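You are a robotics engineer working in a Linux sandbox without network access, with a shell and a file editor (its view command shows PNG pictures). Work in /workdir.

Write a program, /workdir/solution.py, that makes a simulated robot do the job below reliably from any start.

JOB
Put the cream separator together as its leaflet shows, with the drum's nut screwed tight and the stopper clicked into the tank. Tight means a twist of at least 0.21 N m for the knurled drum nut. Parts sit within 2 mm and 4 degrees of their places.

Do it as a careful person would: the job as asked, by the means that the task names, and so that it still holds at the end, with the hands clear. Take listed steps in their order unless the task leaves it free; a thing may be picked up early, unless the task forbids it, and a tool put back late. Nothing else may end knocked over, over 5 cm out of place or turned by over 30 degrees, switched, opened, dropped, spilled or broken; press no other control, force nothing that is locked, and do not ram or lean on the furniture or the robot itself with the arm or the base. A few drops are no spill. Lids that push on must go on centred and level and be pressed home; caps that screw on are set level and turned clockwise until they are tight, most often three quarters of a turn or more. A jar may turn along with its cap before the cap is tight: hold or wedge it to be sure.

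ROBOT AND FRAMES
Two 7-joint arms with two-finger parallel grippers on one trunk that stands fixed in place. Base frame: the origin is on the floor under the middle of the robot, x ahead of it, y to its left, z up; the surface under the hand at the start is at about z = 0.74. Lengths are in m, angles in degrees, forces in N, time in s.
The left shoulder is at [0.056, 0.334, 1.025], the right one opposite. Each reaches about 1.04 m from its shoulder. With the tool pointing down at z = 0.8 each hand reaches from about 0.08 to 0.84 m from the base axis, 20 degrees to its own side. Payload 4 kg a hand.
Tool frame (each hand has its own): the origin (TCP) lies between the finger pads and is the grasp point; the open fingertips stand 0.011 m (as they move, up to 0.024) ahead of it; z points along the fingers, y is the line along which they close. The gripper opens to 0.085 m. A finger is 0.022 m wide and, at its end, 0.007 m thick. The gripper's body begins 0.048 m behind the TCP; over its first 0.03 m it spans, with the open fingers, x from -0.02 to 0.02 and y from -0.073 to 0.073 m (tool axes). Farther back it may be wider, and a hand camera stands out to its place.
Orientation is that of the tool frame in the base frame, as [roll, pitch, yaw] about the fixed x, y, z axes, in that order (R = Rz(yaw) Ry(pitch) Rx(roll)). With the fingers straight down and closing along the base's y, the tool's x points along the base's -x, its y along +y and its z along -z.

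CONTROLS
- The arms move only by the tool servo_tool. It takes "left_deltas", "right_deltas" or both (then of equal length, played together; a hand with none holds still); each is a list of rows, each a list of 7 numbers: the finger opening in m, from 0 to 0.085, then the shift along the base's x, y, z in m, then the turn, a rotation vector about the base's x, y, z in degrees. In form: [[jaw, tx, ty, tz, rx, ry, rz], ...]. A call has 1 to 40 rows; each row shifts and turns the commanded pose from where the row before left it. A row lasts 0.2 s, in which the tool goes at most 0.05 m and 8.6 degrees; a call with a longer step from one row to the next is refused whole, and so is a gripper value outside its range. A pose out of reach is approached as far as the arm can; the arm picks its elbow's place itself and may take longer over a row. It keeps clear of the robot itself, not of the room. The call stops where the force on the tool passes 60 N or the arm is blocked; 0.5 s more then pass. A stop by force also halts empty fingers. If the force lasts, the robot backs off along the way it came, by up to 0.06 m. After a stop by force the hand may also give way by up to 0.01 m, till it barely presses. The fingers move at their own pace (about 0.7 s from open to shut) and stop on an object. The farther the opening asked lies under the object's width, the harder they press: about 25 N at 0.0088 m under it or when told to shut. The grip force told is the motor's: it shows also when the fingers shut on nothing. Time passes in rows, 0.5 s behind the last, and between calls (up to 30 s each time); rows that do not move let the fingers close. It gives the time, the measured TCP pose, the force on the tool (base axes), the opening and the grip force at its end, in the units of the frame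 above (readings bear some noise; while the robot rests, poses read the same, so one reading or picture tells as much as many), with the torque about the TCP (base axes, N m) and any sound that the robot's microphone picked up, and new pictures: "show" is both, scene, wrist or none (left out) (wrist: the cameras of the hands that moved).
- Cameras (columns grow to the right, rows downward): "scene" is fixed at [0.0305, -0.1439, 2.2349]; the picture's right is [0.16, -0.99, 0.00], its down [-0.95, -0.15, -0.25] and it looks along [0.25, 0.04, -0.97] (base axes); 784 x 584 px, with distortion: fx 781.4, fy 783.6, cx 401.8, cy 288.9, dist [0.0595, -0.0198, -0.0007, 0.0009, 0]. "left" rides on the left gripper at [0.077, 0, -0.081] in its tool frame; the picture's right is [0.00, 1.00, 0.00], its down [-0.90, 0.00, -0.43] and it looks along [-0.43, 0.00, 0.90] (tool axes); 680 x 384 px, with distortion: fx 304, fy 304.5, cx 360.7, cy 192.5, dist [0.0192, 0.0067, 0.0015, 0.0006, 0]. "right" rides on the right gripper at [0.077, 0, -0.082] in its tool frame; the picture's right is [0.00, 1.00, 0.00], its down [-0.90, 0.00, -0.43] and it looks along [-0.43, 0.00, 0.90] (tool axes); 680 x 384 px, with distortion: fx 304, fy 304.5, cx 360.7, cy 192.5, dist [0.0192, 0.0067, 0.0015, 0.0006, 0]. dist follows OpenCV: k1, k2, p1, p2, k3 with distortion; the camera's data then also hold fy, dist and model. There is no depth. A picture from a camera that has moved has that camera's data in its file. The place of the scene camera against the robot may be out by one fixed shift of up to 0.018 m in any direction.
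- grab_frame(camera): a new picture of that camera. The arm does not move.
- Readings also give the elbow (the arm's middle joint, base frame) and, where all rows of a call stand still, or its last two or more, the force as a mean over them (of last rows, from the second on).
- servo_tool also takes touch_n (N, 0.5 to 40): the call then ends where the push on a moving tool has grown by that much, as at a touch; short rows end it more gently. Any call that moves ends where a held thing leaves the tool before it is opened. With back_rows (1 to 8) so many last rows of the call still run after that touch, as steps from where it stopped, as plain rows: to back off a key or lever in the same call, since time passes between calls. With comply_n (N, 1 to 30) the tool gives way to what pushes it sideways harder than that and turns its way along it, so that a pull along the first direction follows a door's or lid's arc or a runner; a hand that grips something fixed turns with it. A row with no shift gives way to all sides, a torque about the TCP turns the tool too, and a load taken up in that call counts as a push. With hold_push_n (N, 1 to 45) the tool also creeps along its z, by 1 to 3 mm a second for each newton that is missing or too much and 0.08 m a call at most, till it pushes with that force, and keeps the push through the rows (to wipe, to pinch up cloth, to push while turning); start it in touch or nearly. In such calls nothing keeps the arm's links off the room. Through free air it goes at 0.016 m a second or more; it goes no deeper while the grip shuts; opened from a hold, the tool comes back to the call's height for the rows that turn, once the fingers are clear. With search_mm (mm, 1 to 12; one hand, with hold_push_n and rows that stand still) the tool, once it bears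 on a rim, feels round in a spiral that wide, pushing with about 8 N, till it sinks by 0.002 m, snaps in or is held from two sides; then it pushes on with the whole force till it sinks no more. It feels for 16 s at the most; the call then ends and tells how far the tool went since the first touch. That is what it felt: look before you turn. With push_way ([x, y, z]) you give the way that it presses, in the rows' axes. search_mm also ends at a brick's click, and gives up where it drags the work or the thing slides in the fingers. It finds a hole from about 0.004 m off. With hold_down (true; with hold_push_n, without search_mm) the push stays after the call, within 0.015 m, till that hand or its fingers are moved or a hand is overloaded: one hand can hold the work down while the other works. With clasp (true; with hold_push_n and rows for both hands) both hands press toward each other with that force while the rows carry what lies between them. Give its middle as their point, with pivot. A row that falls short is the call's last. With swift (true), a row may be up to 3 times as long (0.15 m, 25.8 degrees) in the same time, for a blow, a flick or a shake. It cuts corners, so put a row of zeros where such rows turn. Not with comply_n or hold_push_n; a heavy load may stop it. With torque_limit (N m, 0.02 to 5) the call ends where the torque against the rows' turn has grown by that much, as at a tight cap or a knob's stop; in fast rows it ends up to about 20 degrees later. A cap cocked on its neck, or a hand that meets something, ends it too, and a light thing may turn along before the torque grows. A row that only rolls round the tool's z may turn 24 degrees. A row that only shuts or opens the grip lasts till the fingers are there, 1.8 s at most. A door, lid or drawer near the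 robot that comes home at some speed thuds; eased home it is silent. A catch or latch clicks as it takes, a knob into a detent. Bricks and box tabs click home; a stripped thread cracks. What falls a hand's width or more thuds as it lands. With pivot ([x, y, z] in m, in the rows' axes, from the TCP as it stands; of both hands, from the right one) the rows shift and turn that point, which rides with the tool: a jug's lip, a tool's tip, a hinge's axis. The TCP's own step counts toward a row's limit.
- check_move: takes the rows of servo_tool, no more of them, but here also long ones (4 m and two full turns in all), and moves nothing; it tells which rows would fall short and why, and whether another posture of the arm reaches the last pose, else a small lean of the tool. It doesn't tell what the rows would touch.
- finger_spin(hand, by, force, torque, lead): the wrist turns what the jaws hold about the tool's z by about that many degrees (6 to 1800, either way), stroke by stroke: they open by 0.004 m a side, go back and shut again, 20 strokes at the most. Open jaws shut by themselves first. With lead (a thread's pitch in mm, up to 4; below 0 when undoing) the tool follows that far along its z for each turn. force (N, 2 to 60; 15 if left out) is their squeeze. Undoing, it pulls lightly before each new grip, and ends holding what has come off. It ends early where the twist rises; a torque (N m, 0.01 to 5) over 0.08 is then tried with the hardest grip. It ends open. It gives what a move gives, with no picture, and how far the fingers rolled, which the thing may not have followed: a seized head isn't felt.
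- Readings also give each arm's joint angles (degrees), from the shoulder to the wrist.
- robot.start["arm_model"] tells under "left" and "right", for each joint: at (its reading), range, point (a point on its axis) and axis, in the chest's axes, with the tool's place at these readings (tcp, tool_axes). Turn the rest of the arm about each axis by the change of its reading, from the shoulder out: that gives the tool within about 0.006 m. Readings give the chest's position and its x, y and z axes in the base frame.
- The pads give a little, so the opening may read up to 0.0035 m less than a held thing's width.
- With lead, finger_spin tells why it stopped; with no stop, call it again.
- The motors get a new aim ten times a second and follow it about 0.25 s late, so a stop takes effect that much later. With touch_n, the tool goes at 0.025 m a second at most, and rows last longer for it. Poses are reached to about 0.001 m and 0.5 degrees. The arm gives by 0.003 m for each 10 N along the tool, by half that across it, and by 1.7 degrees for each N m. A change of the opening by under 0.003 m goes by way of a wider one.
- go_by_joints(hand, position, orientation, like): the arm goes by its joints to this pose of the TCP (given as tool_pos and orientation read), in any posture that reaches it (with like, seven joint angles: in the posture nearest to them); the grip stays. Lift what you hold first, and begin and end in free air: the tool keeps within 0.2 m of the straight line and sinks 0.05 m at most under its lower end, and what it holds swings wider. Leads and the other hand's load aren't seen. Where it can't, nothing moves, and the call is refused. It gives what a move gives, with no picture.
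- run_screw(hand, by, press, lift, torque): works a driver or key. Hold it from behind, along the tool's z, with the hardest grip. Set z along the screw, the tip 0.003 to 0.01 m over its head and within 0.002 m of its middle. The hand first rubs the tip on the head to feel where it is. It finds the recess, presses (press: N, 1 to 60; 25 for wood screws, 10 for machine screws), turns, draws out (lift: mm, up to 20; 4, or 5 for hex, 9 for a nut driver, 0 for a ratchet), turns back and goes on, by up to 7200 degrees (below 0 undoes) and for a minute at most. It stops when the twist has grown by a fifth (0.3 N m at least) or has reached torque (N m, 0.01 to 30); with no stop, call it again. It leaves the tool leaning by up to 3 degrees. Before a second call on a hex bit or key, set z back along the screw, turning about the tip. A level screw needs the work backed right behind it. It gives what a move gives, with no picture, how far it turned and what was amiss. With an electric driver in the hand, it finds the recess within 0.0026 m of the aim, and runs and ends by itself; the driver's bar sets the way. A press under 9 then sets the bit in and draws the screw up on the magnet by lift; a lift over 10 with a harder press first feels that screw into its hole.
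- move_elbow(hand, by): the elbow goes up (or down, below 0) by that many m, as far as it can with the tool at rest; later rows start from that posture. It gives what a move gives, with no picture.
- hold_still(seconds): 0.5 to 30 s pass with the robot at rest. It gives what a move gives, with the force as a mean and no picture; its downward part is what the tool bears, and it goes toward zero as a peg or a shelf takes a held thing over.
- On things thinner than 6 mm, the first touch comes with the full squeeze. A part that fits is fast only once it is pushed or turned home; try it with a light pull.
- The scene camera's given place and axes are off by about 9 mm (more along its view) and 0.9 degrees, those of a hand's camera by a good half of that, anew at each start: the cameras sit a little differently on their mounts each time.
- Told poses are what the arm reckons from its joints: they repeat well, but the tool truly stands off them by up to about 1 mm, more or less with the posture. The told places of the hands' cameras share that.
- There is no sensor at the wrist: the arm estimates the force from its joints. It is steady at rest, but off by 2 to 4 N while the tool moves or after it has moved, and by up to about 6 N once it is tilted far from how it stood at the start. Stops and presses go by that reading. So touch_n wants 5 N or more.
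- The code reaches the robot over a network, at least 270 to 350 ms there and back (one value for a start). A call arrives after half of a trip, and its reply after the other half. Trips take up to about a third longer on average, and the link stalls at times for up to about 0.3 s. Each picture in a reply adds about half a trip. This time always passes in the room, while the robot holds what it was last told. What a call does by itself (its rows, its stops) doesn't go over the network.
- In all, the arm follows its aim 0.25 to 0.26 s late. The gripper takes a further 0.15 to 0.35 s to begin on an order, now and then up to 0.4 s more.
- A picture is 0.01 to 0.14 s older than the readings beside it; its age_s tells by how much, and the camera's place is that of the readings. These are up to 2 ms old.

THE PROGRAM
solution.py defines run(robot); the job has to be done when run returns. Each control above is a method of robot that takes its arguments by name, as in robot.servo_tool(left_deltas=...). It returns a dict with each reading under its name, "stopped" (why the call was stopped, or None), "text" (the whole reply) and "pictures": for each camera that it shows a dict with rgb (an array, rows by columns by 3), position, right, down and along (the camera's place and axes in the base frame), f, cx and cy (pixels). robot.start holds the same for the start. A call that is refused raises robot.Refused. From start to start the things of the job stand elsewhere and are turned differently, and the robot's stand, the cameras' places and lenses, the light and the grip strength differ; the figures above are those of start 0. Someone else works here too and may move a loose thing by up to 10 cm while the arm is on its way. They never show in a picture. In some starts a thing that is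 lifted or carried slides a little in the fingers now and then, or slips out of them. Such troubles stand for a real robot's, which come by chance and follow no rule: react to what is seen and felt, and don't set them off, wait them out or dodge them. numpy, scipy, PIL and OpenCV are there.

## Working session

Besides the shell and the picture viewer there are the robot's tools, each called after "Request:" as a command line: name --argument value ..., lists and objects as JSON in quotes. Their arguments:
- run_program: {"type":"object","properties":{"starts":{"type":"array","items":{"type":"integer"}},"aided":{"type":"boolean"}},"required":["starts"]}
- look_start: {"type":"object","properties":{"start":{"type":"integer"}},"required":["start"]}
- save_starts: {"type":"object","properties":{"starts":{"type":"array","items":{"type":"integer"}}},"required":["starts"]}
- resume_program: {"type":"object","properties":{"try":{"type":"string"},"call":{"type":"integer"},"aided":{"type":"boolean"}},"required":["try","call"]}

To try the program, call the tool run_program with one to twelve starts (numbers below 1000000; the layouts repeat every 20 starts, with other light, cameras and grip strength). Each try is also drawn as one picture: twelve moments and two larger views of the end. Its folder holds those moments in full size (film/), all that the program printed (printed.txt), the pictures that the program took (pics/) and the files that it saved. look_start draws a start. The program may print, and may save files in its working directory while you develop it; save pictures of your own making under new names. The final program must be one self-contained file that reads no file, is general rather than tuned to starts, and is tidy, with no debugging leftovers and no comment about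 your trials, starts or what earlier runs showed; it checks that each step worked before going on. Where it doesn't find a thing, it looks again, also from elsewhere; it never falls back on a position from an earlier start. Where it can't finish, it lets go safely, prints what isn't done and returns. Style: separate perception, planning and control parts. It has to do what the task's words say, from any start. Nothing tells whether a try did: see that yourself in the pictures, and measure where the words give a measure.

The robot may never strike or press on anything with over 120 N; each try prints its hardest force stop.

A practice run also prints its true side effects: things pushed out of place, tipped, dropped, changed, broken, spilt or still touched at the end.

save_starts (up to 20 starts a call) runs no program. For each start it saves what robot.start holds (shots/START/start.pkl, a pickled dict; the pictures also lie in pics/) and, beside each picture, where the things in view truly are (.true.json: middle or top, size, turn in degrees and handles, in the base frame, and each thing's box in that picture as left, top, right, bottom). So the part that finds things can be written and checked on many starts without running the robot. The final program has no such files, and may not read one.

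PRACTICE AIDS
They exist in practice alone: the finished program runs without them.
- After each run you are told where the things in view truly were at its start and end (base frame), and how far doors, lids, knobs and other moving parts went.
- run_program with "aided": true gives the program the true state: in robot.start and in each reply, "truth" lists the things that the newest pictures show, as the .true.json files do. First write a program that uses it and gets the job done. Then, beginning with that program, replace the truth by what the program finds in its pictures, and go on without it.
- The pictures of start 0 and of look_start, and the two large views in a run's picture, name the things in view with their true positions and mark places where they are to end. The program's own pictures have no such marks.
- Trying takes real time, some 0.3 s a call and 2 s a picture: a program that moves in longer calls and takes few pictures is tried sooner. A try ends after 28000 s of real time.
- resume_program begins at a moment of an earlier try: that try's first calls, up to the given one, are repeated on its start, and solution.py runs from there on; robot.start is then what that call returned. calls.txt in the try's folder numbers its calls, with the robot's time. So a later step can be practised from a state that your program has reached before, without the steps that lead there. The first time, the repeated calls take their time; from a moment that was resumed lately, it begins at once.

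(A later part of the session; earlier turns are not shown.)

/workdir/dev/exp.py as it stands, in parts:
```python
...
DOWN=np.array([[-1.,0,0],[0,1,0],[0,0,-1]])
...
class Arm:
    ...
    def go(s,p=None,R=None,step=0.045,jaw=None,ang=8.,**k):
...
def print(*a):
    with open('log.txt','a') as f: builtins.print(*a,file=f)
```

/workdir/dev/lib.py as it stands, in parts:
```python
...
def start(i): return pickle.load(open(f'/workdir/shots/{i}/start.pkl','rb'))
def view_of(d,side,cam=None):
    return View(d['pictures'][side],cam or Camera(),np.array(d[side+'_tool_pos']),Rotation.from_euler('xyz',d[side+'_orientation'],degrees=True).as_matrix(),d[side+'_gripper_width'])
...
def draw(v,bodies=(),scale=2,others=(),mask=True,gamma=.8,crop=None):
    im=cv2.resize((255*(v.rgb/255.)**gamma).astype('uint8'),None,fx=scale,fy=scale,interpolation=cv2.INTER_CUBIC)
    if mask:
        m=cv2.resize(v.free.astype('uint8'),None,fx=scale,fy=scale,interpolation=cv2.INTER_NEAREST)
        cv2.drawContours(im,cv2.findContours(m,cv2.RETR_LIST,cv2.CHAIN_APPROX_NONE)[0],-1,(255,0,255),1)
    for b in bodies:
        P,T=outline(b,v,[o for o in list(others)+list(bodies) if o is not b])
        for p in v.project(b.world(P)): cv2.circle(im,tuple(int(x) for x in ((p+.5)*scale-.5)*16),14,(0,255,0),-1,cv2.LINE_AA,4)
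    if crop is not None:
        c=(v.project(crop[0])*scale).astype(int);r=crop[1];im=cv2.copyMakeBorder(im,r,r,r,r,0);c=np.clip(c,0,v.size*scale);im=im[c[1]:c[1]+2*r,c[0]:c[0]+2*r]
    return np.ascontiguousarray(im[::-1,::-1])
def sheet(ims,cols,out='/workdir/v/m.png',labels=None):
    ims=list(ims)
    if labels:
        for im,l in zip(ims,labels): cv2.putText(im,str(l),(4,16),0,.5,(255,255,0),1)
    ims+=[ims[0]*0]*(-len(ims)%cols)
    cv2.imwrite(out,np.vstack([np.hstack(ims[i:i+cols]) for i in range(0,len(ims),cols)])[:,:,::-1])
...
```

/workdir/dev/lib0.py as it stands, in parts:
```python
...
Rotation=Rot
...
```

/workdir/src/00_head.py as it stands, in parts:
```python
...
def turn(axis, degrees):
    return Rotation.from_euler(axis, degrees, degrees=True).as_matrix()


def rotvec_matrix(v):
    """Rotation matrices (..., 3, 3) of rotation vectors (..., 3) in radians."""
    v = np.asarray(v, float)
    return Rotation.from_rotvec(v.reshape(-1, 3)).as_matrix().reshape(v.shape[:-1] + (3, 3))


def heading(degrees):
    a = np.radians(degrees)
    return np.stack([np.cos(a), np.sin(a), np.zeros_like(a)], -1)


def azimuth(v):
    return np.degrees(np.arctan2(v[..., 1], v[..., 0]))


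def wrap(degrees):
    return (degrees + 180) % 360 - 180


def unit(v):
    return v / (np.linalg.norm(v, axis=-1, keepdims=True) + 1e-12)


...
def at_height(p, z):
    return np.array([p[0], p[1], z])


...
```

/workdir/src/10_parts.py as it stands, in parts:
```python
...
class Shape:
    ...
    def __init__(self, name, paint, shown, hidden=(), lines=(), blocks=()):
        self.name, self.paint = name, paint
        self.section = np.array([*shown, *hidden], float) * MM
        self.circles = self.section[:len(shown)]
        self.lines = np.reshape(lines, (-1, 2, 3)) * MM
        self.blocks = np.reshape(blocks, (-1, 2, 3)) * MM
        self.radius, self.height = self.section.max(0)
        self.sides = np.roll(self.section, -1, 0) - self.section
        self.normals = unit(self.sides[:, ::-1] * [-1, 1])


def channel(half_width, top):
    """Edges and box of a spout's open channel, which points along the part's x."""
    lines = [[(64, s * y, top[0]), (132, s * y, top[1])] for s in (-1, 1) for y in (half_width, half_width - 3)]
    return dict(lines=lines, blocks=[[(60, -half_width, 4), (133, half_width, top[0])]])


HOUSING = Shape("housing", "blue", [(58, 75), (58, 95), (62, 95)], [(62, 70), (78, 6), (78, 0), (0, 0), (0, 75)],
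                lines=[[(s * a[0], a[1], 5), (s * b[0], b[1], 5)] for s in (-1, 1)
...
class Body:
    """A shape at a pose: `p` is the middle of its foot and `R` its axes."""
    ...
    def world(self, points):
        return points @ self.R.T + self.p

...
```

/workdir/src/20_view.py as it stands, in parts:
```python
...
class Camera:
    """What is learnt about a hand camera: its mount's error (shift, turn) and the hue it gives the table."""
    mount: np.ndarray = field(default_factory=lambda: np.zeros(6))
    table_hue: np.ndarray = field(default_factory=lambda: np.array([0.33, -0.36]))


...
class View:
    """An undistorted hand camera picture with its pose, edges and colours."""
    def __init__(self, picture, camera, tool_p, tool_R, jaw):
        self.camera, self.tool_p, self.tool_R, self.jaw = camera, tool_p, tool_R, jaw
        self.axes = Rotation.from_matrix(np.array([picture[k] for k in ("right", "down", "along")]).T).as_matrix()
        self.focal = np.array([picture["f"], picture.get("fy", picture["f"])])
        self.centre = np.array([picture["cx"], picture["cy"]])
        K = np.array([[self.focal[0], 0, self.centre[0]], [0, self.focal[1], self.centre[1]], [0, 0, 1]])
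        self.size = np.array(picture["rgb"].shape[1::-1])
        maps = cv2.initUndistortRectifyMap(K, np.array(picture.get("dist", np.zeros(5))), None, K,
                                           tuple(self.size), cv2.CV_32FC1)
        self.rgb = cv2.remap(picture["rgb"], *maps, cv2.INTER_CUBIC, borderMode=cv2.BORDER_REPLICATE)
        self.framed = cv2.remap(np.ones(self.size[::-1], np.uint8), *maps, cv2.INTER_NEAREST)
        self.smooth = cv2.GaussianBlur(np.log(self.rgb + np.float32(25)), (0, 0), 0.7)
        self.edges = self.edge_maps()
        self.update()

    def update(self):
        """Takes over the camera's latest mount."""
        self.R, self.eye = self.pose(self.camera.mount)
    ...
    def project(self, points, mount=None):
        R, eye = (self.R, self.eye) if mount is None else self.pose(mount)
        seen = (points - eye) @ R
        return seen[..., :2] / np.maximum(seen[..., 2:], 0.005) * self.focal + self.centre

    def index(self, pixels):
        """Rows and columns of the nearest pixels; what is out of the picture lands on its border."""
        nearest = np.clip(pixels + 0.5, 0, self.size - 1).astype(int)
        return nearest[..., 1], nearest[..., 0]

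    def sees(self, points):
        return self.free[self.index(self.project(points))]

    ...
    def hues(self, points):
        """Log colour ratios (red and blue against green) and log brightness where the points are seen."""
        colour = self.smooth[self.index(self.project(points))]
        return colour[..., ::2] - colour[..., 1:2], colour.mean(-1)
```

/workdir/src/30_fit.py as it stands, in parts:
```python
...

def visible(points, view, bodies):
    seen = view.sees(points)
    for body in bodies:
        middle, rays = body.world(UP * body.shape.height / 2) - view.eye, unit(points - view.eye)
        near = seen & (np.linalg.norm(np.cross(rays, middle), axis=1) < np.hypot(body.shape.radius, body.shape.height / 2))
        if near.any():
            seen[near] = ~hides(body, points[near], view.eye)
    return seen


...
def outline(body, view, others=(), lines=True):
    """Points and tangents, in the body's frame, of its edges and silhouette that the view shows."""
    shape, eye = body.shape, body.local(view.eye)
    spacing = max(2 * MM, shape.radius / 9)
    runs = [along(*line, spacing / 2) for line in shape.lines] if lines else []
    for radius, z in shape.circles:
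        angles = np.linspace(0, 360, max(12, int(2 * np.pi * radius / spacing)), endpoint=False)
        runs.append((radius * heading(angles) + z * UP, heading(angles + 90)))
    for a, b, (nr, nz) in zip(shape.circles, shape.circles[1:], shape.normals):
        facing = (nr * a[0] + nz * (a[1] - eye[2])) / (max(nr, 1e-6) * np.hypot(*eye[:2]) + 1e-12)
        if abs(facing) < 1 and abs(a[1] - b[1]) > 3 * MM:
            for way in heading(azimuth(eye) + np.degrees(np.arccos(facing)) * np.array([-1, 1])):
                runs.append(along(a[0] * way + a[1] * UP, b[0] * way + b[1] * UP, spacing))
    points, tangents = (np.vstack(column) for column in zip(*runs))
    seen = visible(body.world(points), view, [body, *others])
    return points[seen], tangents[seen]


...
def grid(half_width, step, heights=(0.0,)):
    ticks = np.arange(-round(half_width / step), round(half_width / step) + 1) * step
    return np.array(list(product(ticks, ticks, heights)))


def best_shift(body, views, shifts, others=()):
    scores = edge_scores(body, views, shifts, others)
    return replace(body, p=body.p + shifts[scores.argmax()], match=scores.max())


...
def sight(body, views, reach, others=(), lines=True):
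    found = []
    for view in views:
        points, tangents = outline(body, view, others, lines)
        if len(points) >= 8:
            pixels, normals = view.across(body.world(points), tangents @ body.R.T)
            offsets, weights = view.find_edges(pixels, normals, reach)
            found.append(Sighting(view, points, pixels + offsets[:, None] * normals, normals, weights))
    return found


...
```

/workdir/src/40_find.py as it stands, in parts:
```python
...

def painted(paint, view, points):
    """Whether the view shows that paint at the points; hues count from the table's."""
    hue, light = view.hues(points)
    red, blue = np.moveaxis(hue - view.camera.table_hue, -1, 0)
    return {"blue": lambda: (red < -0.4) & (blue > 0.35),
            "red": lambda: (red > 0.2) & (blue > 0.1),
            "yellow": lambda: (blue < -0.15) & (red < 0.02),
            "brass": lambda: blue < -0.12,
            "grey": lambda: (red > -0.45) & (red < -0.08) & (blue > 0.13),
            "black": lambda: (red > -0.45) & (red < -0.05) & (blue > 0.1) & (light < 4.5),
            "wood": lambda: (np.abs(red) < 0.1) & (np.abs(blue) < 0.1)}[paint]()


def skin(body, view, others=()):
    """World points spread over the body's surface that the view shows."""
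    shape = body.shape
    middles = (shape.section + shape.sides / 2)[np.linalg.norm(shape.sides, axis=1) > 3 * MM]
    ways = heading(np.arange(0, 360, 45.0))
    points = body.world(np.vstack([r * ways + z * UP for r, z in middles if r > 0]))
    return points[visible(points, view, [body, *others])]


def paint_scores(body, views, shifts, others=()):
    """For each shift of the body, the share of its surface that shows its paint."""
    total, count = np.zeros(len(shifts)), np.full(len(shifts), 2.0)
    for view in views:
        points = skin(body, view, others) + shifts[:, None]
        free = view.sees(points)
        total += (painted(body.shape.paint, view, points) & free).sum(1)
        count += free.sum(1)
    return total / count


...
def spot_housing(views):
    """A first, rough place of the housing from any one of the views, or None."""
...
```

View /workdir/v/m.png

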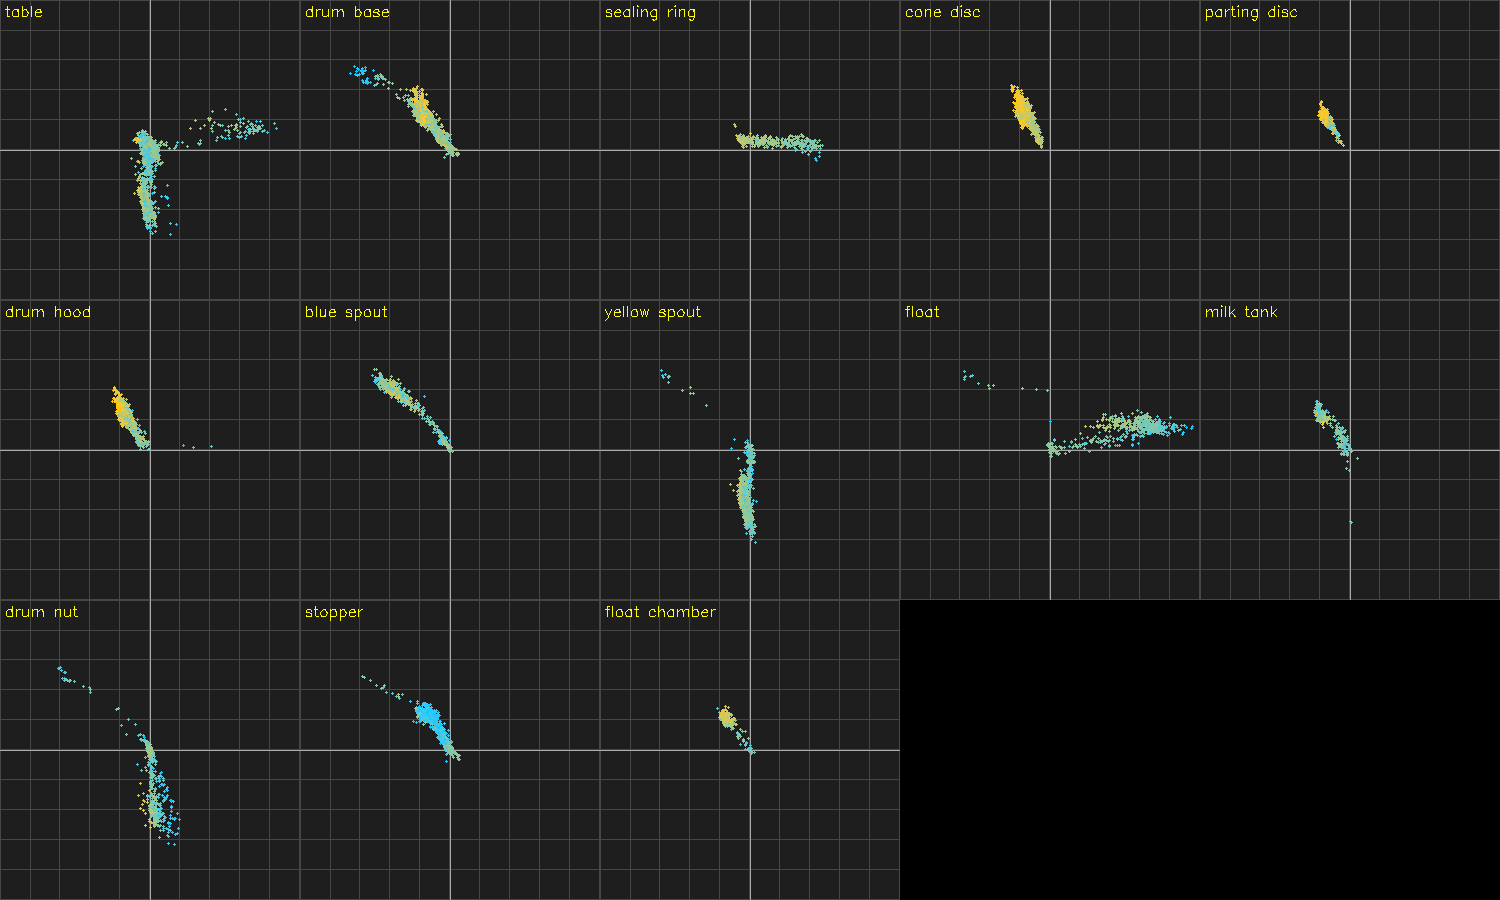

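```bash
cd /workdir && python3 - <<'EOF'
import re
s=open('src/40_find.py').read()
a=s.index('def painted');b=s.index('def skin')
s=s[:a]+'''def learn_table(view):
    """Takes the camera's hue of the table from the brown that the view shows on it."""
    points = grid(0.25, 0.01) + [0.5, 0, TABLE]
    hue = view.hues(points[view.sees(points)])[0]
    for reach in (0.15, 0.08):
        near = np.linalg.norm(hue - view.camera.table_hue, axis=1) < reach
        if near.sum() > 50:
            view.camera.table_hue = np.median(hue[near], 0)


def painted(paint, view, points):
    """Whether the view shows that paint at the points; hues count from the table's."""
    hue, light = view.hues(points)
    red, blue = np.moveaxis(hue - view.camera.table_hue, -1, 0)
    neutral = (red > -0.3) & (red < -0.085) & (blue > 0.12)
    return {"blue": (red < -0.26) & (blue > 0.28), "red": red > 0.17, "yellow": blue < -0.13,
            "grey": neutral, "black": neutral & (light < view.light - 0.25), "wood": np.hypot(red, blue) < 0.1}[paint]


'''+s[b:]
open('src/40_find.py','w').write(s)
s=open('src/20_view.py').read()
s=s.replace('[0.33, -0.36]','[0.19, -0.235]').replace("        self.update()\n\n","        self.update()\n        self.light = np.median(self.smooth[self.free])\n\n",1)
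open('src/20_view.py','w').write(s)
s=open('src/10_parts.py').read().replace('"brass"','"yellow"');open('src/10_parts.py','w').write(s)
EOF
cat > src/50_kin.py <<'EOF'

# ----------------------------------------------------------------------------------------------
# Planning: the arm
# ----------------------------------------------------------------------------------------------

WRIST_BACK = 0.309


@dataclass
class Pose:
    p: np.ndarray
    R: np.ndarray

    def shifted(self, by):
        return Pose(self.p + by, self.R)

    def lifted_to(self, z):
        return Pose(at_height(self.p, z), self.R)


def tool_axes(yaw, lean=0.0):
    """The tool pointing down, turned by yaw; a lean swings the wrist to the camera's side."""
    return turn("z", yaw) @ turn("y", -lean) @ DOWN


def split_turn(R):
    """A tool orientation as its yaw and the rotation vector of what lean is left."""
    quaternion = Rotation.from_matrix(R @ DOWN).as_quat()
    yaw = np.degrees(2 * np.arctan2(quaternion[2], quaternion[3]))
    return yaw, Rotation.from_matrix(turn("z", -yaw) @ R @ DOWN).as_rotvec()


class Kinematics:
    """One arm's model; all methods work on many postures at once."""

    def __init__(self, start, side):
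        model = start["arm_model"][side]
        chest, axes = np.array(start["chest position"]), np.array(start["chest axes"])
        self.zero = np.array(model["at"])
        self.low, self.high = np.array(model["range"]).T
        self.points = chest + np.array(model["point"]) @ axes
        self.axes = unit(np.array(model["axis"]) @ axes)
        self.tcp = chest + np.array(model["tcp"]) @ axes
        self.tool = Rotation.from_matrix((np.array(model["tool_axes"]) @ axes).T).as_matrix()
        self.shoulder = self.points[1]
        self.swivel = {"left": 0.0, "right": -25.0}[side]

    def forward(self, q):
        """The TCP, the tool's axes, and each joint's point and axis."""
        q = np.atleast_2d(q)
        turns = rotvec_matrix(np.radians(q - self.zero)[:, :, None] * self.axes)
        R, t = np.tile(np.eye(3), (len(q), 1, 1)), np.zeros((len(q), 3))
        points, axes = [], []
        for j in range(7):
            points.append(R @ self.points[j] + t)
            axes.append(R @ self.axes[j])
            R = R @ turns[:, j]
            t = points[-1] - R @ self.points[j]
        return R @ self.tcp + t, R @ self.tool, np.stack(points, 1), np.stack(axes, 1)

    def approach(self, q, p, R, joints, rounds):
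        """Moves these joints, as little as may be, toward the poses; gives the angles and their margin."""
        q = np.array(q, float)
        for _ in range(rounds):
            tcp, tool, points, axes = self.forward(q)
            error = np.hstack([p - tcp, 0.3 * Rotation.from_matrix(R @ tool.transpose(0, 2, 1)).as_rotvec()])
            J = np.concatenate([np.cross(axes, tcp[:, None] - points), 0.3 * axes], 2)[:, joints]
            step = np.linalg.solve(J @ J.transpose(0, 2, 1) + 1e-4 * np.eye(len(joints)), J @ error[:, :, None])[:, :, 0]
            q[:, joints] += np.degrees(step * np.minimum(1, 0.4 / (np.abs(step).max(1, keepdims=True) + 1e-9)))
            q[:, 3] = np.maximum(q[:, 3], 3.0)
        return q, np.abs(error).max(1) < 5e-4

    def margin(self, q):
        return np.minimum(q - self.low, self.high - q).min(-1)

    def inverse(self, poses):
        """Joint angles with the elbow up, and how far they are from their limits (below 0: out of reach)."""
        p, R = np.array([pose.p for pose in poses]), np.array([pose.R for pose in poses])
        q = np.tile([0.0, 30.0, self.swivel, 80.0, 0.0, 70.0, 0.0], (len(p), 1))
        q[:, 0] = -azimuth(p - WRIST_BACK * R[:, :, 2] - self.shoulder) - self.swivel * 0.6
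        q[:, 6] = wrap(azimuth(self.forward(q)[1][:, :, 1]) - azimuth(R[:, :, 1]))
        q, reached = self.approach(q, p, R, [0, 1, 3, 4, 5, 6], 14)
        q[:, 6] = wrap(q[:, 6])
        return q, np.where(reached, self.margin(q), -1.0)

    def sweep(self, q, start, goal):
        """The turn about the vertical from start to goal, the way round that the wrist can go."""
        change = self.inverse([goal])[0][0] - q
        likely = -(change[0] + change[6] + 0.7 * change[2])
        return likely + wrap(split_turn(goal.R)[0] - split_turn(start.R)[0] - likely)


def between(start, goal, sweep, shares):
    """Poses on the straight way; what the hand holds turns about the vertical only, if it does in all."""
    (yaw, lean), end_lean = split_turn(start.R), split_turn(goal.R)[1]
    return [Pose(start.p + s * (goal.p - start.p),
                 turn("z", yaw + s * sweep) @ rotvec_matrix(lean + s * (end_lean - lean)) @ DOWN) for s in shares]

EOF
cat > src/70_arm.py <<'EOF'

# ----------------------------------------------------------------------------------------------
# Control: one arm
# ----------------------------------------------------------------------------------------------

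OPEN = 0.085


class Arm:
    """Moves one arm, keeps its readings and its commanded pose, and takes its camera's pictures."""

    def __init__(self, robot, side):
        self.robot, self.side = robot, side
        self.kinematics, self.camera = Kinematics(robot.start, side), Camera()
        self.jaw = OPEN
        self.read(robot.start)
        self.aim = self.pose

    def read(self, reply):
        def value(name):
            return np.array(reply[f"{self.side}_{name}"], float)

        self.reply, self.stopped = reply, reply["stopped"]
        self.pose = Pose(value("tool_pos"), Rotation.from_euler("xyz", value("orientation"), degrees=True).as_matrix())
        self.width, self.force, self.q = float(value("gripper_width")), value("wrist_force"), value("joint angles")

    def view(self):
        return View(self.reply["pictures"][self.side], self.camera, self.pose.p, self.pose.R, self.width)

    def follow(self, poses, **options):
        """Takes the commanded pose through these, a row each; tells whether it got to the end."""
        rows = []
        for pose in poses:
            spin = Rotation.from_matrix(pose.R @ self.aim.R.T).as_rotvec(degrees=True)
            rows.append([float(v) for v in (self.jaw, *(pose.p - self.aim.p), *spin)])
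            self.aim = pose
        for first in range(0, len(rows), 40):
            self.read(self.robot.servo_tool(**{f"{self.side}_deltas": rows[first:first + 40]}, **options))
            if self.stopped or "hold_push_n" in options:
                self.aim = self.pose
            if self.stopped:
                return False
        return True

    def rows(self, start, goal, pace):
        """Poses from start to goal, eased in and out, at most `pace` apart."""
        sweep = self.kinematics.sweep(self.q, start, goal)
        angle = np.hypot(sweep, np.degrees(np.linalg.norm(split_turn(goal.R)[1] - split_turn(start.R)[1])))
        count = int(np.ceil(max(np.linalg.norm(goal.p - start.p) / pace, angle / 8.0, 0.5)))
        steps = np.ones(count) if count < 2 else np.r_[0.5, np.ones(count - 1), 0.5]
        return between(start, goal, sweep, np.cumsum(steps) / count)

    def move(self, goal, pace=0.045, **options):
        return self.follow(self.rows(self.aim, goal, pace), **options)

    def look(self, goal=None, pace=0.045):
        """The view from the goal, or from here."""
        self.follow((self.rows(self.aim, goal, pace) if goal else []) + [goal or self.aim], show="wrist")
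        return self.view()

    def swing(self, goal):
        """Goes by the joints into the elbow-up posture."""
        self.read(self.robot.go_by_joints(
            hand=self.side, position=goal.p.tolist(), like=self.kinematics.inverse([goal])[0][0].tolist(),
            orientation=Rotation.from_matrix(goal.R).as_euler("xyz", degrees=True).tolist()))
        self.aim = self.pose if self.stopped else goal

EOF
cat > dev/t2.py <<'EOF'
exec(open('/workdir/dev/lib.py').read())
ims=[];out={}
for i in range(20):
    s=start(i);t0=time.time()
    vs=[view_of(s,k) for k in SIDES];t1=time.time()
    for v in vs: learn_table(v)
    hs=[spot_housing([v]) for v in vs]
    print(i,[(h.p[:2]*1000,round(float(h.match),2)) if h else None for h in hs],round(time.time()-t1,2),[np.round(s[k+'_tool_pos'],2).tolist() for k in SIDES])
    ims.append(draw(vs[1],[hs[1]] if hs[1] else [],1))
    out[i]=spot_housing(vs).p
pickle.dump(out,open('v/h0.pkl','wb'))
sheet(ims[:4],2)
K=Kinematics(s,'right')
for sw in(-25,0,25):
    K.swivel=sw;q,m=K.inverse([Pose(np.array([.5,-.33,.9]),tool_axes(-90))]);print(sw,q,m,K.forward(q)[2][0,3]*1000)
EOF
python3 dev/t2.py
```

```text
0 [(array([487.5, -42.5]), 0.57), None] 0.09 [[0.4, 0.23, 1.1], [0.42, -0.18, 1.07]]
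1 [(array([627.5,  10. ]), 0.55), (array([632.5,   7.5]), 0.65)] 0.09 [[0.43, 0.16, 1.09], [0.51, -0.2, 1.02]]
2 [(array([532.5, -92.5]), 0.7), None] 0.09 [[0.45, 0.11, 1.05], [0.39, -0.24, 1.11]]
3 [(array([640.,  10.]), 0.62), (array([632.5,  17.5]), 0.56)] 0.1 [[0.43, 0.17, 1.09], [0.45, -0.11, 1.07]]
4 [(array([480. , -42.5]), 0.57), (array([487.5, -42.5]), 0.66)] 0.09 [[0.42, 0.18, 1.06], [0.44, -0.13, 1.08]]
5 [(array([570. ,  17.5]), 0.52), (array([590.,  10.]), 0.66)] 0.08 [[0.49, 0.24, 1.04], [0.44, -0.12, 1.1]]
6 [(array([532.5,   0. ]), 0.59), None] 0.07 [[0.46, 0.29, 1.03], [0.45, -0.1, 1.07]]
7 [(array([590. , -52.5]), 0.54), (array([590., -40.]), 0.7)] 0.1 [[0.42, 0.18, 1.1], [0.5, -0.21, 1.04]]
8 [(array([637.5, -47.5]), 0.47), (array([632.5, -37.5]), 0.61)] 0.1 [[0.44, 0.14, 1.11], [0.43, -0.16, 1.11]]
9 [(array([630.,  10.]), 0.58), (array([637.5,  37.5]), 0.22)] 0.08 [[0.49, 0.22, 1.05], [0.44, -0.12, 1.07]]
10 [(array([480.,  10.]), 0.6), (array([477.5,  10. ]), 0.69)] 0.09 [[0.45, 0.31, 1.08], [0.45, -0.1, 1.05]]
11 [(array([537.5,   0. ]), 0.57), None] 0.09 [[0.49, 0.23, 1.07], [0.43, -0.17, 1.09]]
12 [(array([482.5,  10. ]), 0.61), (array([487.5,   0. ]), 0.63)] 0.09 [[0.42, 0.19, 1.1], [0.45, -0.11, 1.07]]
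13 [None, (array([587.5,   7.5]), 0.69)] 0.09 [[0.45, 0.3, 1.09], [0.45, -0.07, 1.11]]
14 [(array([482.5,  12.5]), 0.6), (array([487.5,  10. ]), 0.64)] 0.09 [[0.47, 0.27, 1.04], [0.51, -0.2, 1.05]]
15 [(array([540. ,  12.5]), 0.59), (array([540. ,  17.5]), 0.59)] 0.09 [[0.42, 0.19, 1.12], [0.5, -0.21, 1.03]]
16 [(array([522.5,  20. ]), 0.53), (array([460. , -12.5]), 0.12)] 0.09 [[0.43, 0.16, 1.11], [0.47, -0.27, 1.07]]
17 [(array([477.5, -87.5]), 0.57), (array([462.5, -82.5]), 0.23)] 0.09 [[0.44, 0.13, 1.05], [0.44, -0.32, 1.08]]
18 [(array([480. , -32.5]), 0.57), None] 0.09 [[0.42, 0.18, 1.13], [0.42, -0.19, 1.09]]
19 [(array([480., -30.]), 0.6), (array([490., -40.]), 0.66)] 0.09 [[0.4, 0.23, 1.1], [0.44, -0.12, 1.1]]
-25 [[-17.4  29.4 -25.   99.8  14.9  54.   76.4]] [45.2] [ 253.4 -396.6 1392.8]
0 [[ -0.2  26.9   0.  100.5   0.   52.6  90.2]] [44.5] [ 250.2 -336.  1400.4]
25 [[ 17.2  27.9  25.  101.2 -14.1  54.  103.6]] [43.8] [ 252.3 -276.7 1395.6]
```

View /workdir/v/m.png

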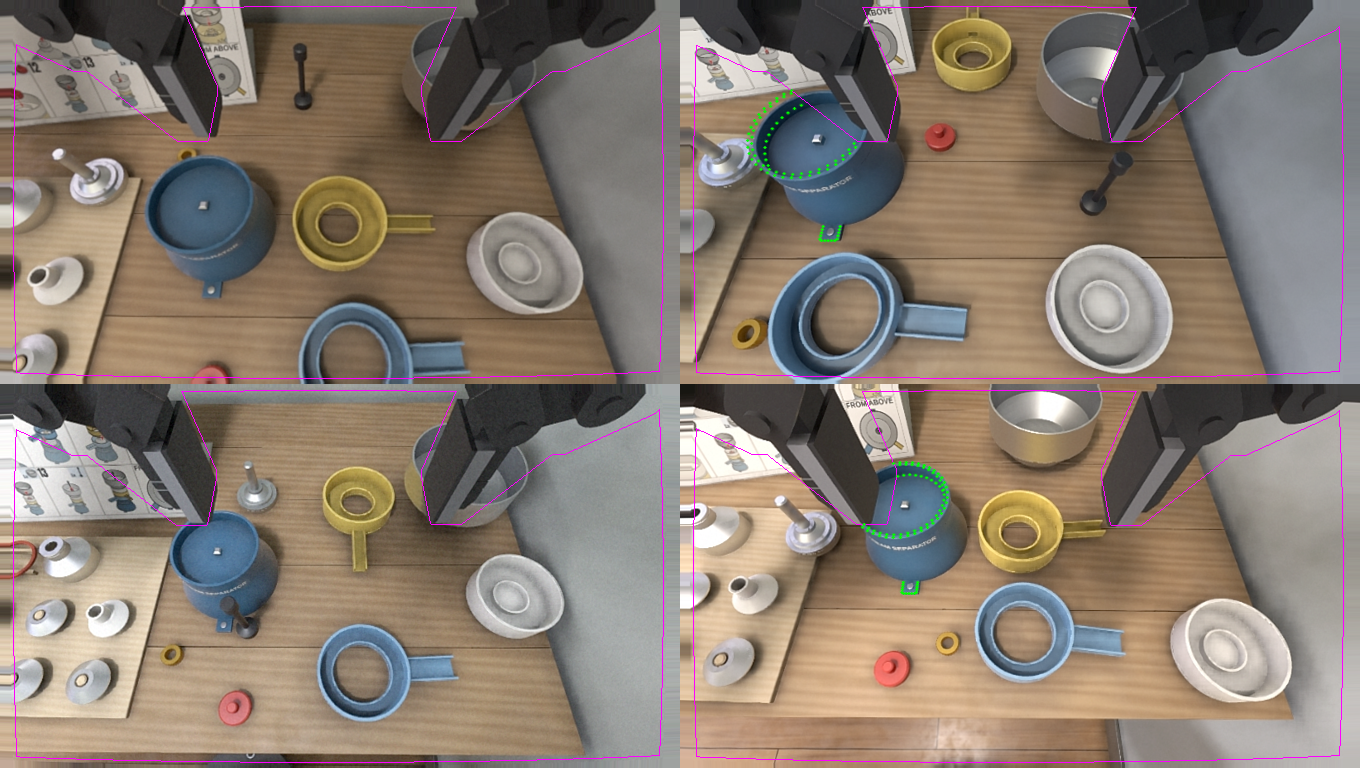

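```bash
cd /workdir && python3 - <<'EOF'
s=open('src/30_fit.py').read()
s=s.replace('''def visible(points, view, bodies):
    seen = view.sees(points)
''','''def uncovered(points, view, bodies):
    seen = np.ones(len(points), bool)
''').replace("seen = visible(body.world(points), view, [body, *others])","seen = uncovered(body.world(points), view, [body, *others])")
s=s.replace('''        points, tangents = outline(body, view, others, lines)
        if len(points) >= 8:
''','''        points, tangents = outline(body, view, others, lines)
        seen = view.sees(body.world(points))
        points, tangents = points[seen], tangents[seen]
        if len(points) >= 8:
''')
open('src/30_fit.py','w').write(s)
s=open('src/40_find.py').read().replace("visible(points","uncovered(points");open('src/40_find.py','w').write(s)
s=open('src/50_kin.py').read().replace('"right": -25.0','"right": 20.0').replace("- self.swivel * 0.6","+ self.swivel * 0.7");open('src/50_kin.py','w').write(s)
s=open('dev/lib.py').read().replace("for p in v.project(b.world(P)):","for p in v.project(b.world(P))[v.sees(b.world(P))]:");open('dev/lib.py','w').write(s)
EOF
python3 dev/t2.py | cut -c1-95
cat > dev/collect.py <<'EOF'

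import pickle
def survey_poses(side, H):
    s = 1 if side == "left" else -1
    def P(x, y, z, yaw, lean=0): return Pose(np.array([x, y, z]), tool_axes(s * yaw, lean))
    return [P(0.36, s*0.30, 1.08, 20), P(0.60, s*0.30, 1.08, 10, 10), P(0.46, s*0.28, 1.08, 90),
            P(H[0]-0.02, H[1]+s*0.03, 0.97, 30, 15), P(H[0]-0.04, H[1]+s*0.06, 1.0, 110), P(H[0]-0.08, H[1]+s*0.04, 0.98, 190),
            P(H[0]-0.03, H[1]+s*0.03, 0.96, 270), P(0.36, s*0.14, 1.06, 200, -10), P(0.30, s*0.33, 1.10, 90)]
def run(robot):
    arms = [Arm(robot, s) for s in SIDES]
    views = [a.view() for a in arms]
    for v in views: learn_table(v)
    H = spot_housing(views).p
    data = {'start': robot.start, 'H': H, 'shots': []}
    arms[1].swing(Pose(np.array([0.30, -0.33, 1.10]), tool_axes(-90)))
    for arm in arms:
        poses = survey_poses(arm.side, H)
        if arm.side == 'left': arm.swing(poses[0])
        for pose in poses:
            arm.look(pose)
            data['shots'].append((arm.side, pose.p, pose.R, dict(arm.reply)))
    pickle.dump(data, open('survey.pkl', 'wb'))
EOF
cat src/*.py dev/collect.py > solution.py
cat > dev/t4.py <<'EOF'
exec(open('/workdir/dev/lib.py').read());exec(open('/workdir/dev/collect.py').read())
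s=start(0)
for H in ([.48,-.09],[.635,-.05],[.635,.02]):
  for k in SIDES:
    K=Kinematics(s,k);q,m=K.inverse(survey_poses(k,H));print(H,k,m,q[:,6])
EOF
python3 dev/t4.py
```

```text
0 [(array([487.5, -42.5]), 0.61), None] 0.11 [[0.4, 0.23, 1.1], [0.42, -0.18, 1.07]]
1 [(array([630.,  10.]), 0.56), (array([632.5,   7.5]), 0.65)] 0.11 [[0.43, 0.16, 1.09], [0.51,
2 [(array([532.5, -92.5]), 0.7), None] 0.09 [[0.45, 0.11, 1.05], [0.39, -0.24, 1.11]]
3 [(array([630. ,  12.5]), 0.55), (array([632.5,  17.5]), 0.56)] 0.14 [[0.43, 0.17, 1.09], [0.4
4 [(array([480. , -42.5]), 0.58), (array([487.5, -42.5]), 0.67)] 0.16 [[0.42, 0.18, 1.06], [0.4
5 [(array([570. ,  17.5]), 0.52), (array([590.,  10.]), 0.66)] 0.09 [[0.49, 0.24, 1.04], [0.44,
6 [(array([532.5,   0. ]), 0.59), None] 0.1 [[0.46, 0.29, 1.03], [0.45, -0.1, 1.07]]
7 [(array([590. , -52.5]), 0.54), (array([590., -40.]), 0.7)] 0.11 [[0.42, 0.18, 1.1], [0.5, -0
8 [(array([657.5, -52.5]), 0.22), (array([632.5, -37.5]), 0.63)] 0.12 [[0.44, 0.14, 1.11], [0.4
9 [(array([630.,  10.]), 0.58), None] 0.14 [[0.49, 0.22, 1.05], [0.44, -0.12, 1.07]]
10 [(array([480.,  10.]), 0.6), (array([477.5,  10. ]), 0.69)] 0.16 [[0.45, 0.31, 1.08], [0.45,
11 [(array([537.5,   0. ]), 0.57), (array([530.,   0.]), 0.69)] 0.11 [[0.49, 0.23, 1.07], [0.43
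12 [(array([482.5,  10. ]), 0.63), None] 0.13 [[0.42, 0.19, 1.1], [0.45, -0.11, 1.07]]
13 [None, (array([587.5,   7.5]), 0.69)] 0.13 [[0.45, 0.3, 1.09], [0.45, -0.07, 1.11]]
14 [(array([482.5,  12.5]), 0.6), (array([487.5,  10. ]), 0.64)] 0.13 [[0.47, 0.27, 1.04], [0.5
15 [(array([540. ,  12.5]), 0.61), (array([540. ,  17.5]), 0.59)] 0.14 [[0.42, 0.19, 1.12], [0.
16 [(array([522.5,  20. ]), 0.52), None] 0.15 [[0.43, 0.16, 1.11], [0.47, -0.27, 1.07]]
17 [(array([477.5, -87.5]), 0.57), None] 0.15 [[0.44, 0.13, 1.05], [0.44, -0.32, 1.08]]
18 [(array([477.5, -22.5]), 0.44), None] 0.12 [[0.42, 0.18, 1.13], [0.42, -0.19, 1.09]]
19 [(array([482.5, -40. ]), 0.59), (array([490., -40.]), 0.66)] 0.12 [[0.4, 0.23, 1.1], [0.44, 
-25 [[-17.4  29.4 -25.   99.8  14.9  54.   76.4]] [45.2] [ 253.4 -396.6 1392.8]
0 [[ -0.2  26.9   0.  100.5   0.   52.6  90.2]] [44.5] [ 250.2 -336.  1400.4]
25 [[ 17.2  27.9  25.  101.2 -14.1  54.  103.6]] [43.8] [ 252.3 -276.7 1395.6]
[0.48, -0.09] left [20.5  9.9 35.4 46.6 40.8 45.4 40.1 43.1 32.4] [ 154.5  165.1   83.1   92.5   26.7  -58.  -134.9  -62.4   90.3]
[0.48, -0.09] right [21.1  2.9 35.2 44.7 48.3 43.5 50.1 42.5 32.2] [ 153.9  172.1   87.7  112.3   51.4  -33.9 -109.8  -61.1   83.9]
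[0.635, -0.05] left [20.5  9.9 35.4 39.3 27.1 34.5 29.1 43.1 32.4] [ 154.5  165.1   83.1  108.9   39.2  -44.4 -122.6  -62.4   90.3]
[0.635, -0.05] right [21.1  2.9 35.2 50.5 33.6 40.3 36.9 42.5 32.2] [ 153.9  172.1   87.7  123.9   55.7  -27.2 -106.2  -61.1   83.9]
[0.635, 0.02] left [20.5  9.9 35.4 46.8 32.7 39.6 35.8 43.1 32.4] [ 154.5  165.1   83.1  112.7   45.1  -38.5 -117.1  -62.4   90.3]
[0.635, 0.02] right [21.1  2.9 35.2 43.8 29.  36.  31.5 42.5 32.2] [ 153.9  172.1   87.7  118.7   48.9  -33.7 -113.   -61.1   83.9]
```

```bash
cd /workdir && python3 - <<'EOF'
s=open('src/10_parts.py').read()
s=s.replace('''        self.normals = unit(self.sides[:, ::-1] * [-1, 1])
''','''        self.normals = unit(self.sides[:, ::-1] * [-1, 1])
        self.skin = self.spread(100)

    def spread(self, count):
        """Points spread evenly over the turned surface."""
        fine = (self.section[:, None] + np.linspace(0.01, 0.99, 50)[:, None] * self.sides[:, None]).reshape(-1, 2)
        area = np.cumsum(fine[:, 0] * np.repeat(np.linalg.norm(self.sides, axis=1), 50))
        radius, z = fine[np.searchsorted(area, (np.arange(count) + 0.5) / count * area[-1])].T
        return radius[:, None] * heading(137.5 * np.arange(count)) + z[:, None] * UP
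''')
open('src/10_parts.py','w').write(s)
s=open('src/40_find.py').read()
a=s.index('def skin');b=s.index('def paint_scores')
s=s[:a]+s[b:]
s=s.replace('''        points = skin(body, view, others) + shifts[:, None]
''','''        points = body.world(body.shape.skin)
        points = points[uncovered(points, view, [body, *others])] + shifts[:, None]
''').replace('> 0.75]','> 0.7]')
open('src/40_find.py','w').write(s)
EOF
python3 dev/t2.py | cut -c1-75 | head -20; sed -i 's/P(0.36, s\*0.30, 1.08, 20), P(0.60, s\*0.30, 1.08, 10, 10)/P(0.36, s*0.30, 1.08, 25), P(0.60, s*0.30, 1.08, 25, 10)/' dev/collect.py; cat src/*.py dev/collect.py > solution.py
```

```text
0 [(array([487.5, -42.5]), 0.61), (array([510. , -22.5]), 0.24)] 0.21 [[0.4
1 [(array([630.,  10.]), 0.56), (array([632.5,   7.5]), 0.65)] 0.22 [[0.43,
2 [(array([532.5, -92.5]), 0.7), None] 0.22 [[0.45, 0.11, 1.05], [0.39, -0.
3 [(array([640.,  10.]), 0.6), (array([632.5,  17.5]), 0.56)] 0.14 [[0.43, 
4 [(array([480. , -42.5]), 0.58), (array([487.5, -42.5]), 0.67)] 0.23 [[0.4
5 [(array([572.5,   7.5]), 0.57), (array([607.5,  17.5]), 0.41)] 0.18 [[0.4
6 [(array([527.5,  10. ]), 0.7), (array([532.5,  17.5]), 0.55)] 0.13 [[0.46
7 [(array([590. , -52.5]), 0.54), (array([590., -40.]), 0.7)] 0.16 [[0.42, 
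8 [(array([637.5, -42.5]), 0.59), (array([637.5, -37.5]), 0.62)] 0.13 [[0.4
9 [(array([630.,  10.]), 0.58), (array([630. ,  17.5]), 0.44)] 0.2 [[0.49, 
10 [(array([480.,  10.]), 0.6), (array([477.5,  10. ]), 0.69)] 0.23 [[0.45,
11 [(array([537.5,   0. ]), 0.57), (array([582.5,  42.5]), 0.12)] 0.14 [[0.
12 [(array([482.5,  10. ]), 0.63), (array([500. ,  17.5]), 0.3)] 0.23 [[0.4
13 [(array([577.5,   7.5]), 0.65), (array([587.5,   7.5]), 0.69)] 0.12 [[0.
14 [(array([482.5,  12.5]), 0.6), (array([487.5,  10. ]), 0.64)] 0.13 [[0.4
15 [(array([540. ,  12.5]), 0.61), (array([537.5,   7.5]), 0.65)] 0.12 [[0.
16 [None, (array([532.5,   0. ]), 0.62)] 0.12 [[0.43, 0.16, 1.11], [0.47, -
17 [(array([ 482.5, -100. ]), 0.62), None] 0.12 [[0.44, 0.13, 1.05], [0.44,
18 [(array([480. , -32.5]), 0.59), (array([487.5, -32.5]), 0.44)] 0.12 [[0.
19 [(array([482.5, -40. ]), 0.59), (array([490., -40.]), 0.66)] 0.13 [[0.4,
```

```bash
cd /workdir && cat > dev/t5.py <<'EOF'
exec(open('/workdir/dev/lib.py').read())
for i,H in((0,[.484,-.04,.74]),(2,[.533,-.09,.74]),(17,[.483,-.09,.74])):
    v=view_of(start(i),'right');learn_table(v);b=Body(HOUSING,np.array(H))
    print(v.camera.table_hue*100,paint_scores(b,[v],np.zeros((1,3)))*100)
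    P=b.world(b.shape.skin);ok=uncovered(P,v,[b]);print(((v.hues(P[ok])[0]-v.camera.table_hue)*100).T.round())
    c=Body(HOUSING,np.array([.55,0,.74]));print(paint_scores(c,[v],(b.p-c.p)[None])*100,best_shift(b,[v],grid(.015,.0025,(-.008,0,.008))).match)
EOF
python3 dev/t5.py
```

```text
[ 20.2 -24.7] [63.8]
[[-54. -21. -58. -56. -12. -50.  -6. -51. -41. -44. -30. -30. -32. -44. -28. -27. -26. -44.  -0. -24. -45. -37.  -5. -17. -42. -22. -15. -15. -37.   1. -11. -23. -14.
  -43. -47. -49. -44. -48. -45. -45. -44. -38. -47. -45. -40.]
 [ 45.  27.  48.  48.  20.  45.  13.  45.  40.  41.  38.  32.  31.  43.  28.  36.  30.  40.   3.  20.  43.  37.  10.  17.  40.  22.  22.  16.  36.   1.  10.  25.  18.
   43.  43.  45.  42.  43.  43.  42.  42.  39.  43.  41.  42.]]
[62.2] 0.7107516339869282
[ 14.4 -18.3] [66.7]
[[-60. -61. -60. -11. -12. -26. -59. -50. -46. -30. -31.  -9. -32. -32. -23. -37. -42. -49.   1. -16. -40. -37. -22.  -9. -18.   3. -24. -42.  -5. -36.   2. -12. -40.
  -27. -47. -52. -52. -49. -50. -49. -52. -44. -40. -37.]
 [ 49.  48.  45.  14.  16.  32.  46.  43.  42.  34.  33.  17.  33.  31.  26.  38.  37.  43.   0.  19.  39.  40.  32.  12.  18.  -1.  27.  41.   7.  37.   0.  13.  38.
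   29.  45.  45.  46.  44.  44.  43.  43.  43.  38.  36.]]
[68.2] 0.6700582935877053
[ 20.7 -25.7] [65.2]
[[-62. -57. -58. -51. -27.  -3. -21. -51. -50. -42. -22. -40. -33. -18. -28. -28. -14. -16. -46. -26. -39.  -6. -40.  -4. -18. -46. -26. -21. -10. -38. -18. -39. -13.
  -50. -52. -53. -50. -53. -50. -52. -47. -49. -55. -44.]
 [ 51.  47.  53.  47.  35.   8.  27.  47.  45.  42.  32.  43.  40.  23.  34.  31.  25.  23.  45.  26.  43.  15.  43.   8.  22.  45.  28.  32.  18.  41.  17.  41.  19.
   47.  46.  49.  47.  48.  48.  48.  47.  44.  51.  43.]]
[65.2] 0.6597540711199733
```

```bash
cd /workdir && python3 - <<'EOF'
s=open('src/10_parts.py').read()
s=s.replace("self.spread(100)","self.spread(40)").replace('"""Points spread evenly over the turned surface."""','"""Points spread evenly over what faces up; the sides mirror the table\'s colour."""')
s=s.replace("np.repeat(np.linalg.norm(self.sides, axis=1), 50))","np.repeat(self.sides[:, 0] * (self.normals[:, 1] > 0.4), 50))")
open('src/10_parts.py','w').write(s)
EOF
python3 dev/t2.py | cut -c1-75 | head -20; cat src/*.py dev/collect.py > solution.py
```

```text
0 [(array([482.5, -37.5]), 0.63), (array([487.5, -42.5]), 0.69)] 0.18 [[0.4
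1 [(array([630.,  10.]), 0.56), (array([632.5,   7.5]), 0.65)] 0.19 [[0.43,
2 [(array([532.5, -92.5]), 0.7), (array([530. , -97.5]), 0.62)] 0.19 [[0.45
3 [(array([640.,  10.]), 0.6), (array([630. ,  12.5]), 0.62)] 0.19 [[0.43, 
4 [(array([480. , -42.5]), 0.58), (array([487.5, -42.5]), 0.67)] 0.17 [[0.4
5 [(array([572.5,   7.5]), 0.57), (array([590.,  10.]), 0.66)] 0.16 [[0.49,
6 [(array([527.5,  10. ]), 0.7), (array([532.5,  10. ]), 0.68)] 0.18 [[0.46
7 [(array([590. , -52.5]), 0.54), (array([590., -40.]), 0.7)] 0.16 [[0.42, 
8 [(array([637.5, -42.5]), 0.59), (array([632.5, -37.5]), 0.63)] 0.15 [[0.4
9 [(array([630.,  10.]), 0.58), (array([617.5,  10. ]), 0.56)] 0.17 [[0.49,
10 [(array([480.,  10.]), 0.6), (array([477.5,  10. ]), 0.69)] 0.15 [[0.45,
11 [(array([537.5,   0. ]), 0.57), (array([530.,   0.]), 0.69)] 0.15 [[0.49
12 [(array([482.5,  10. ]), 0.63), (array([482.5,   0. ]), 0.69)] 0.13 [[0.
13 [(array([577.5,   7.5]), 0.65), (array([587.5,   7.5]), 0.69)] 0.15 [[0.
14 [(array([482.5,  12.5]), 0.6), (array([487.5,  10. ]), 0.64)] 0.16 [[0.4
15 [(array([540. ,  12.5]), 0.61), (array([537.5,   7.5]), 0.65)] 0.11 [[0.
16 [(array([532.5,  12.5]), 0.63), (array([532.5,   0. ]), 0.62)] 0.15 [[0.
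17 [(array([ 482.5, -100. ]), 0.62), (array([482.5, -92.5]), 0.66)] 0.13 [[
18 [(array([480. , -32.5]), 0.59), (array([482.5, -40. ]), 0.63)] 0.13 [[0.
19 [(array([482.5, -40. ]), 0.59), (array([490., -40.]), 0.66)] 0.16 [[0.4,
```

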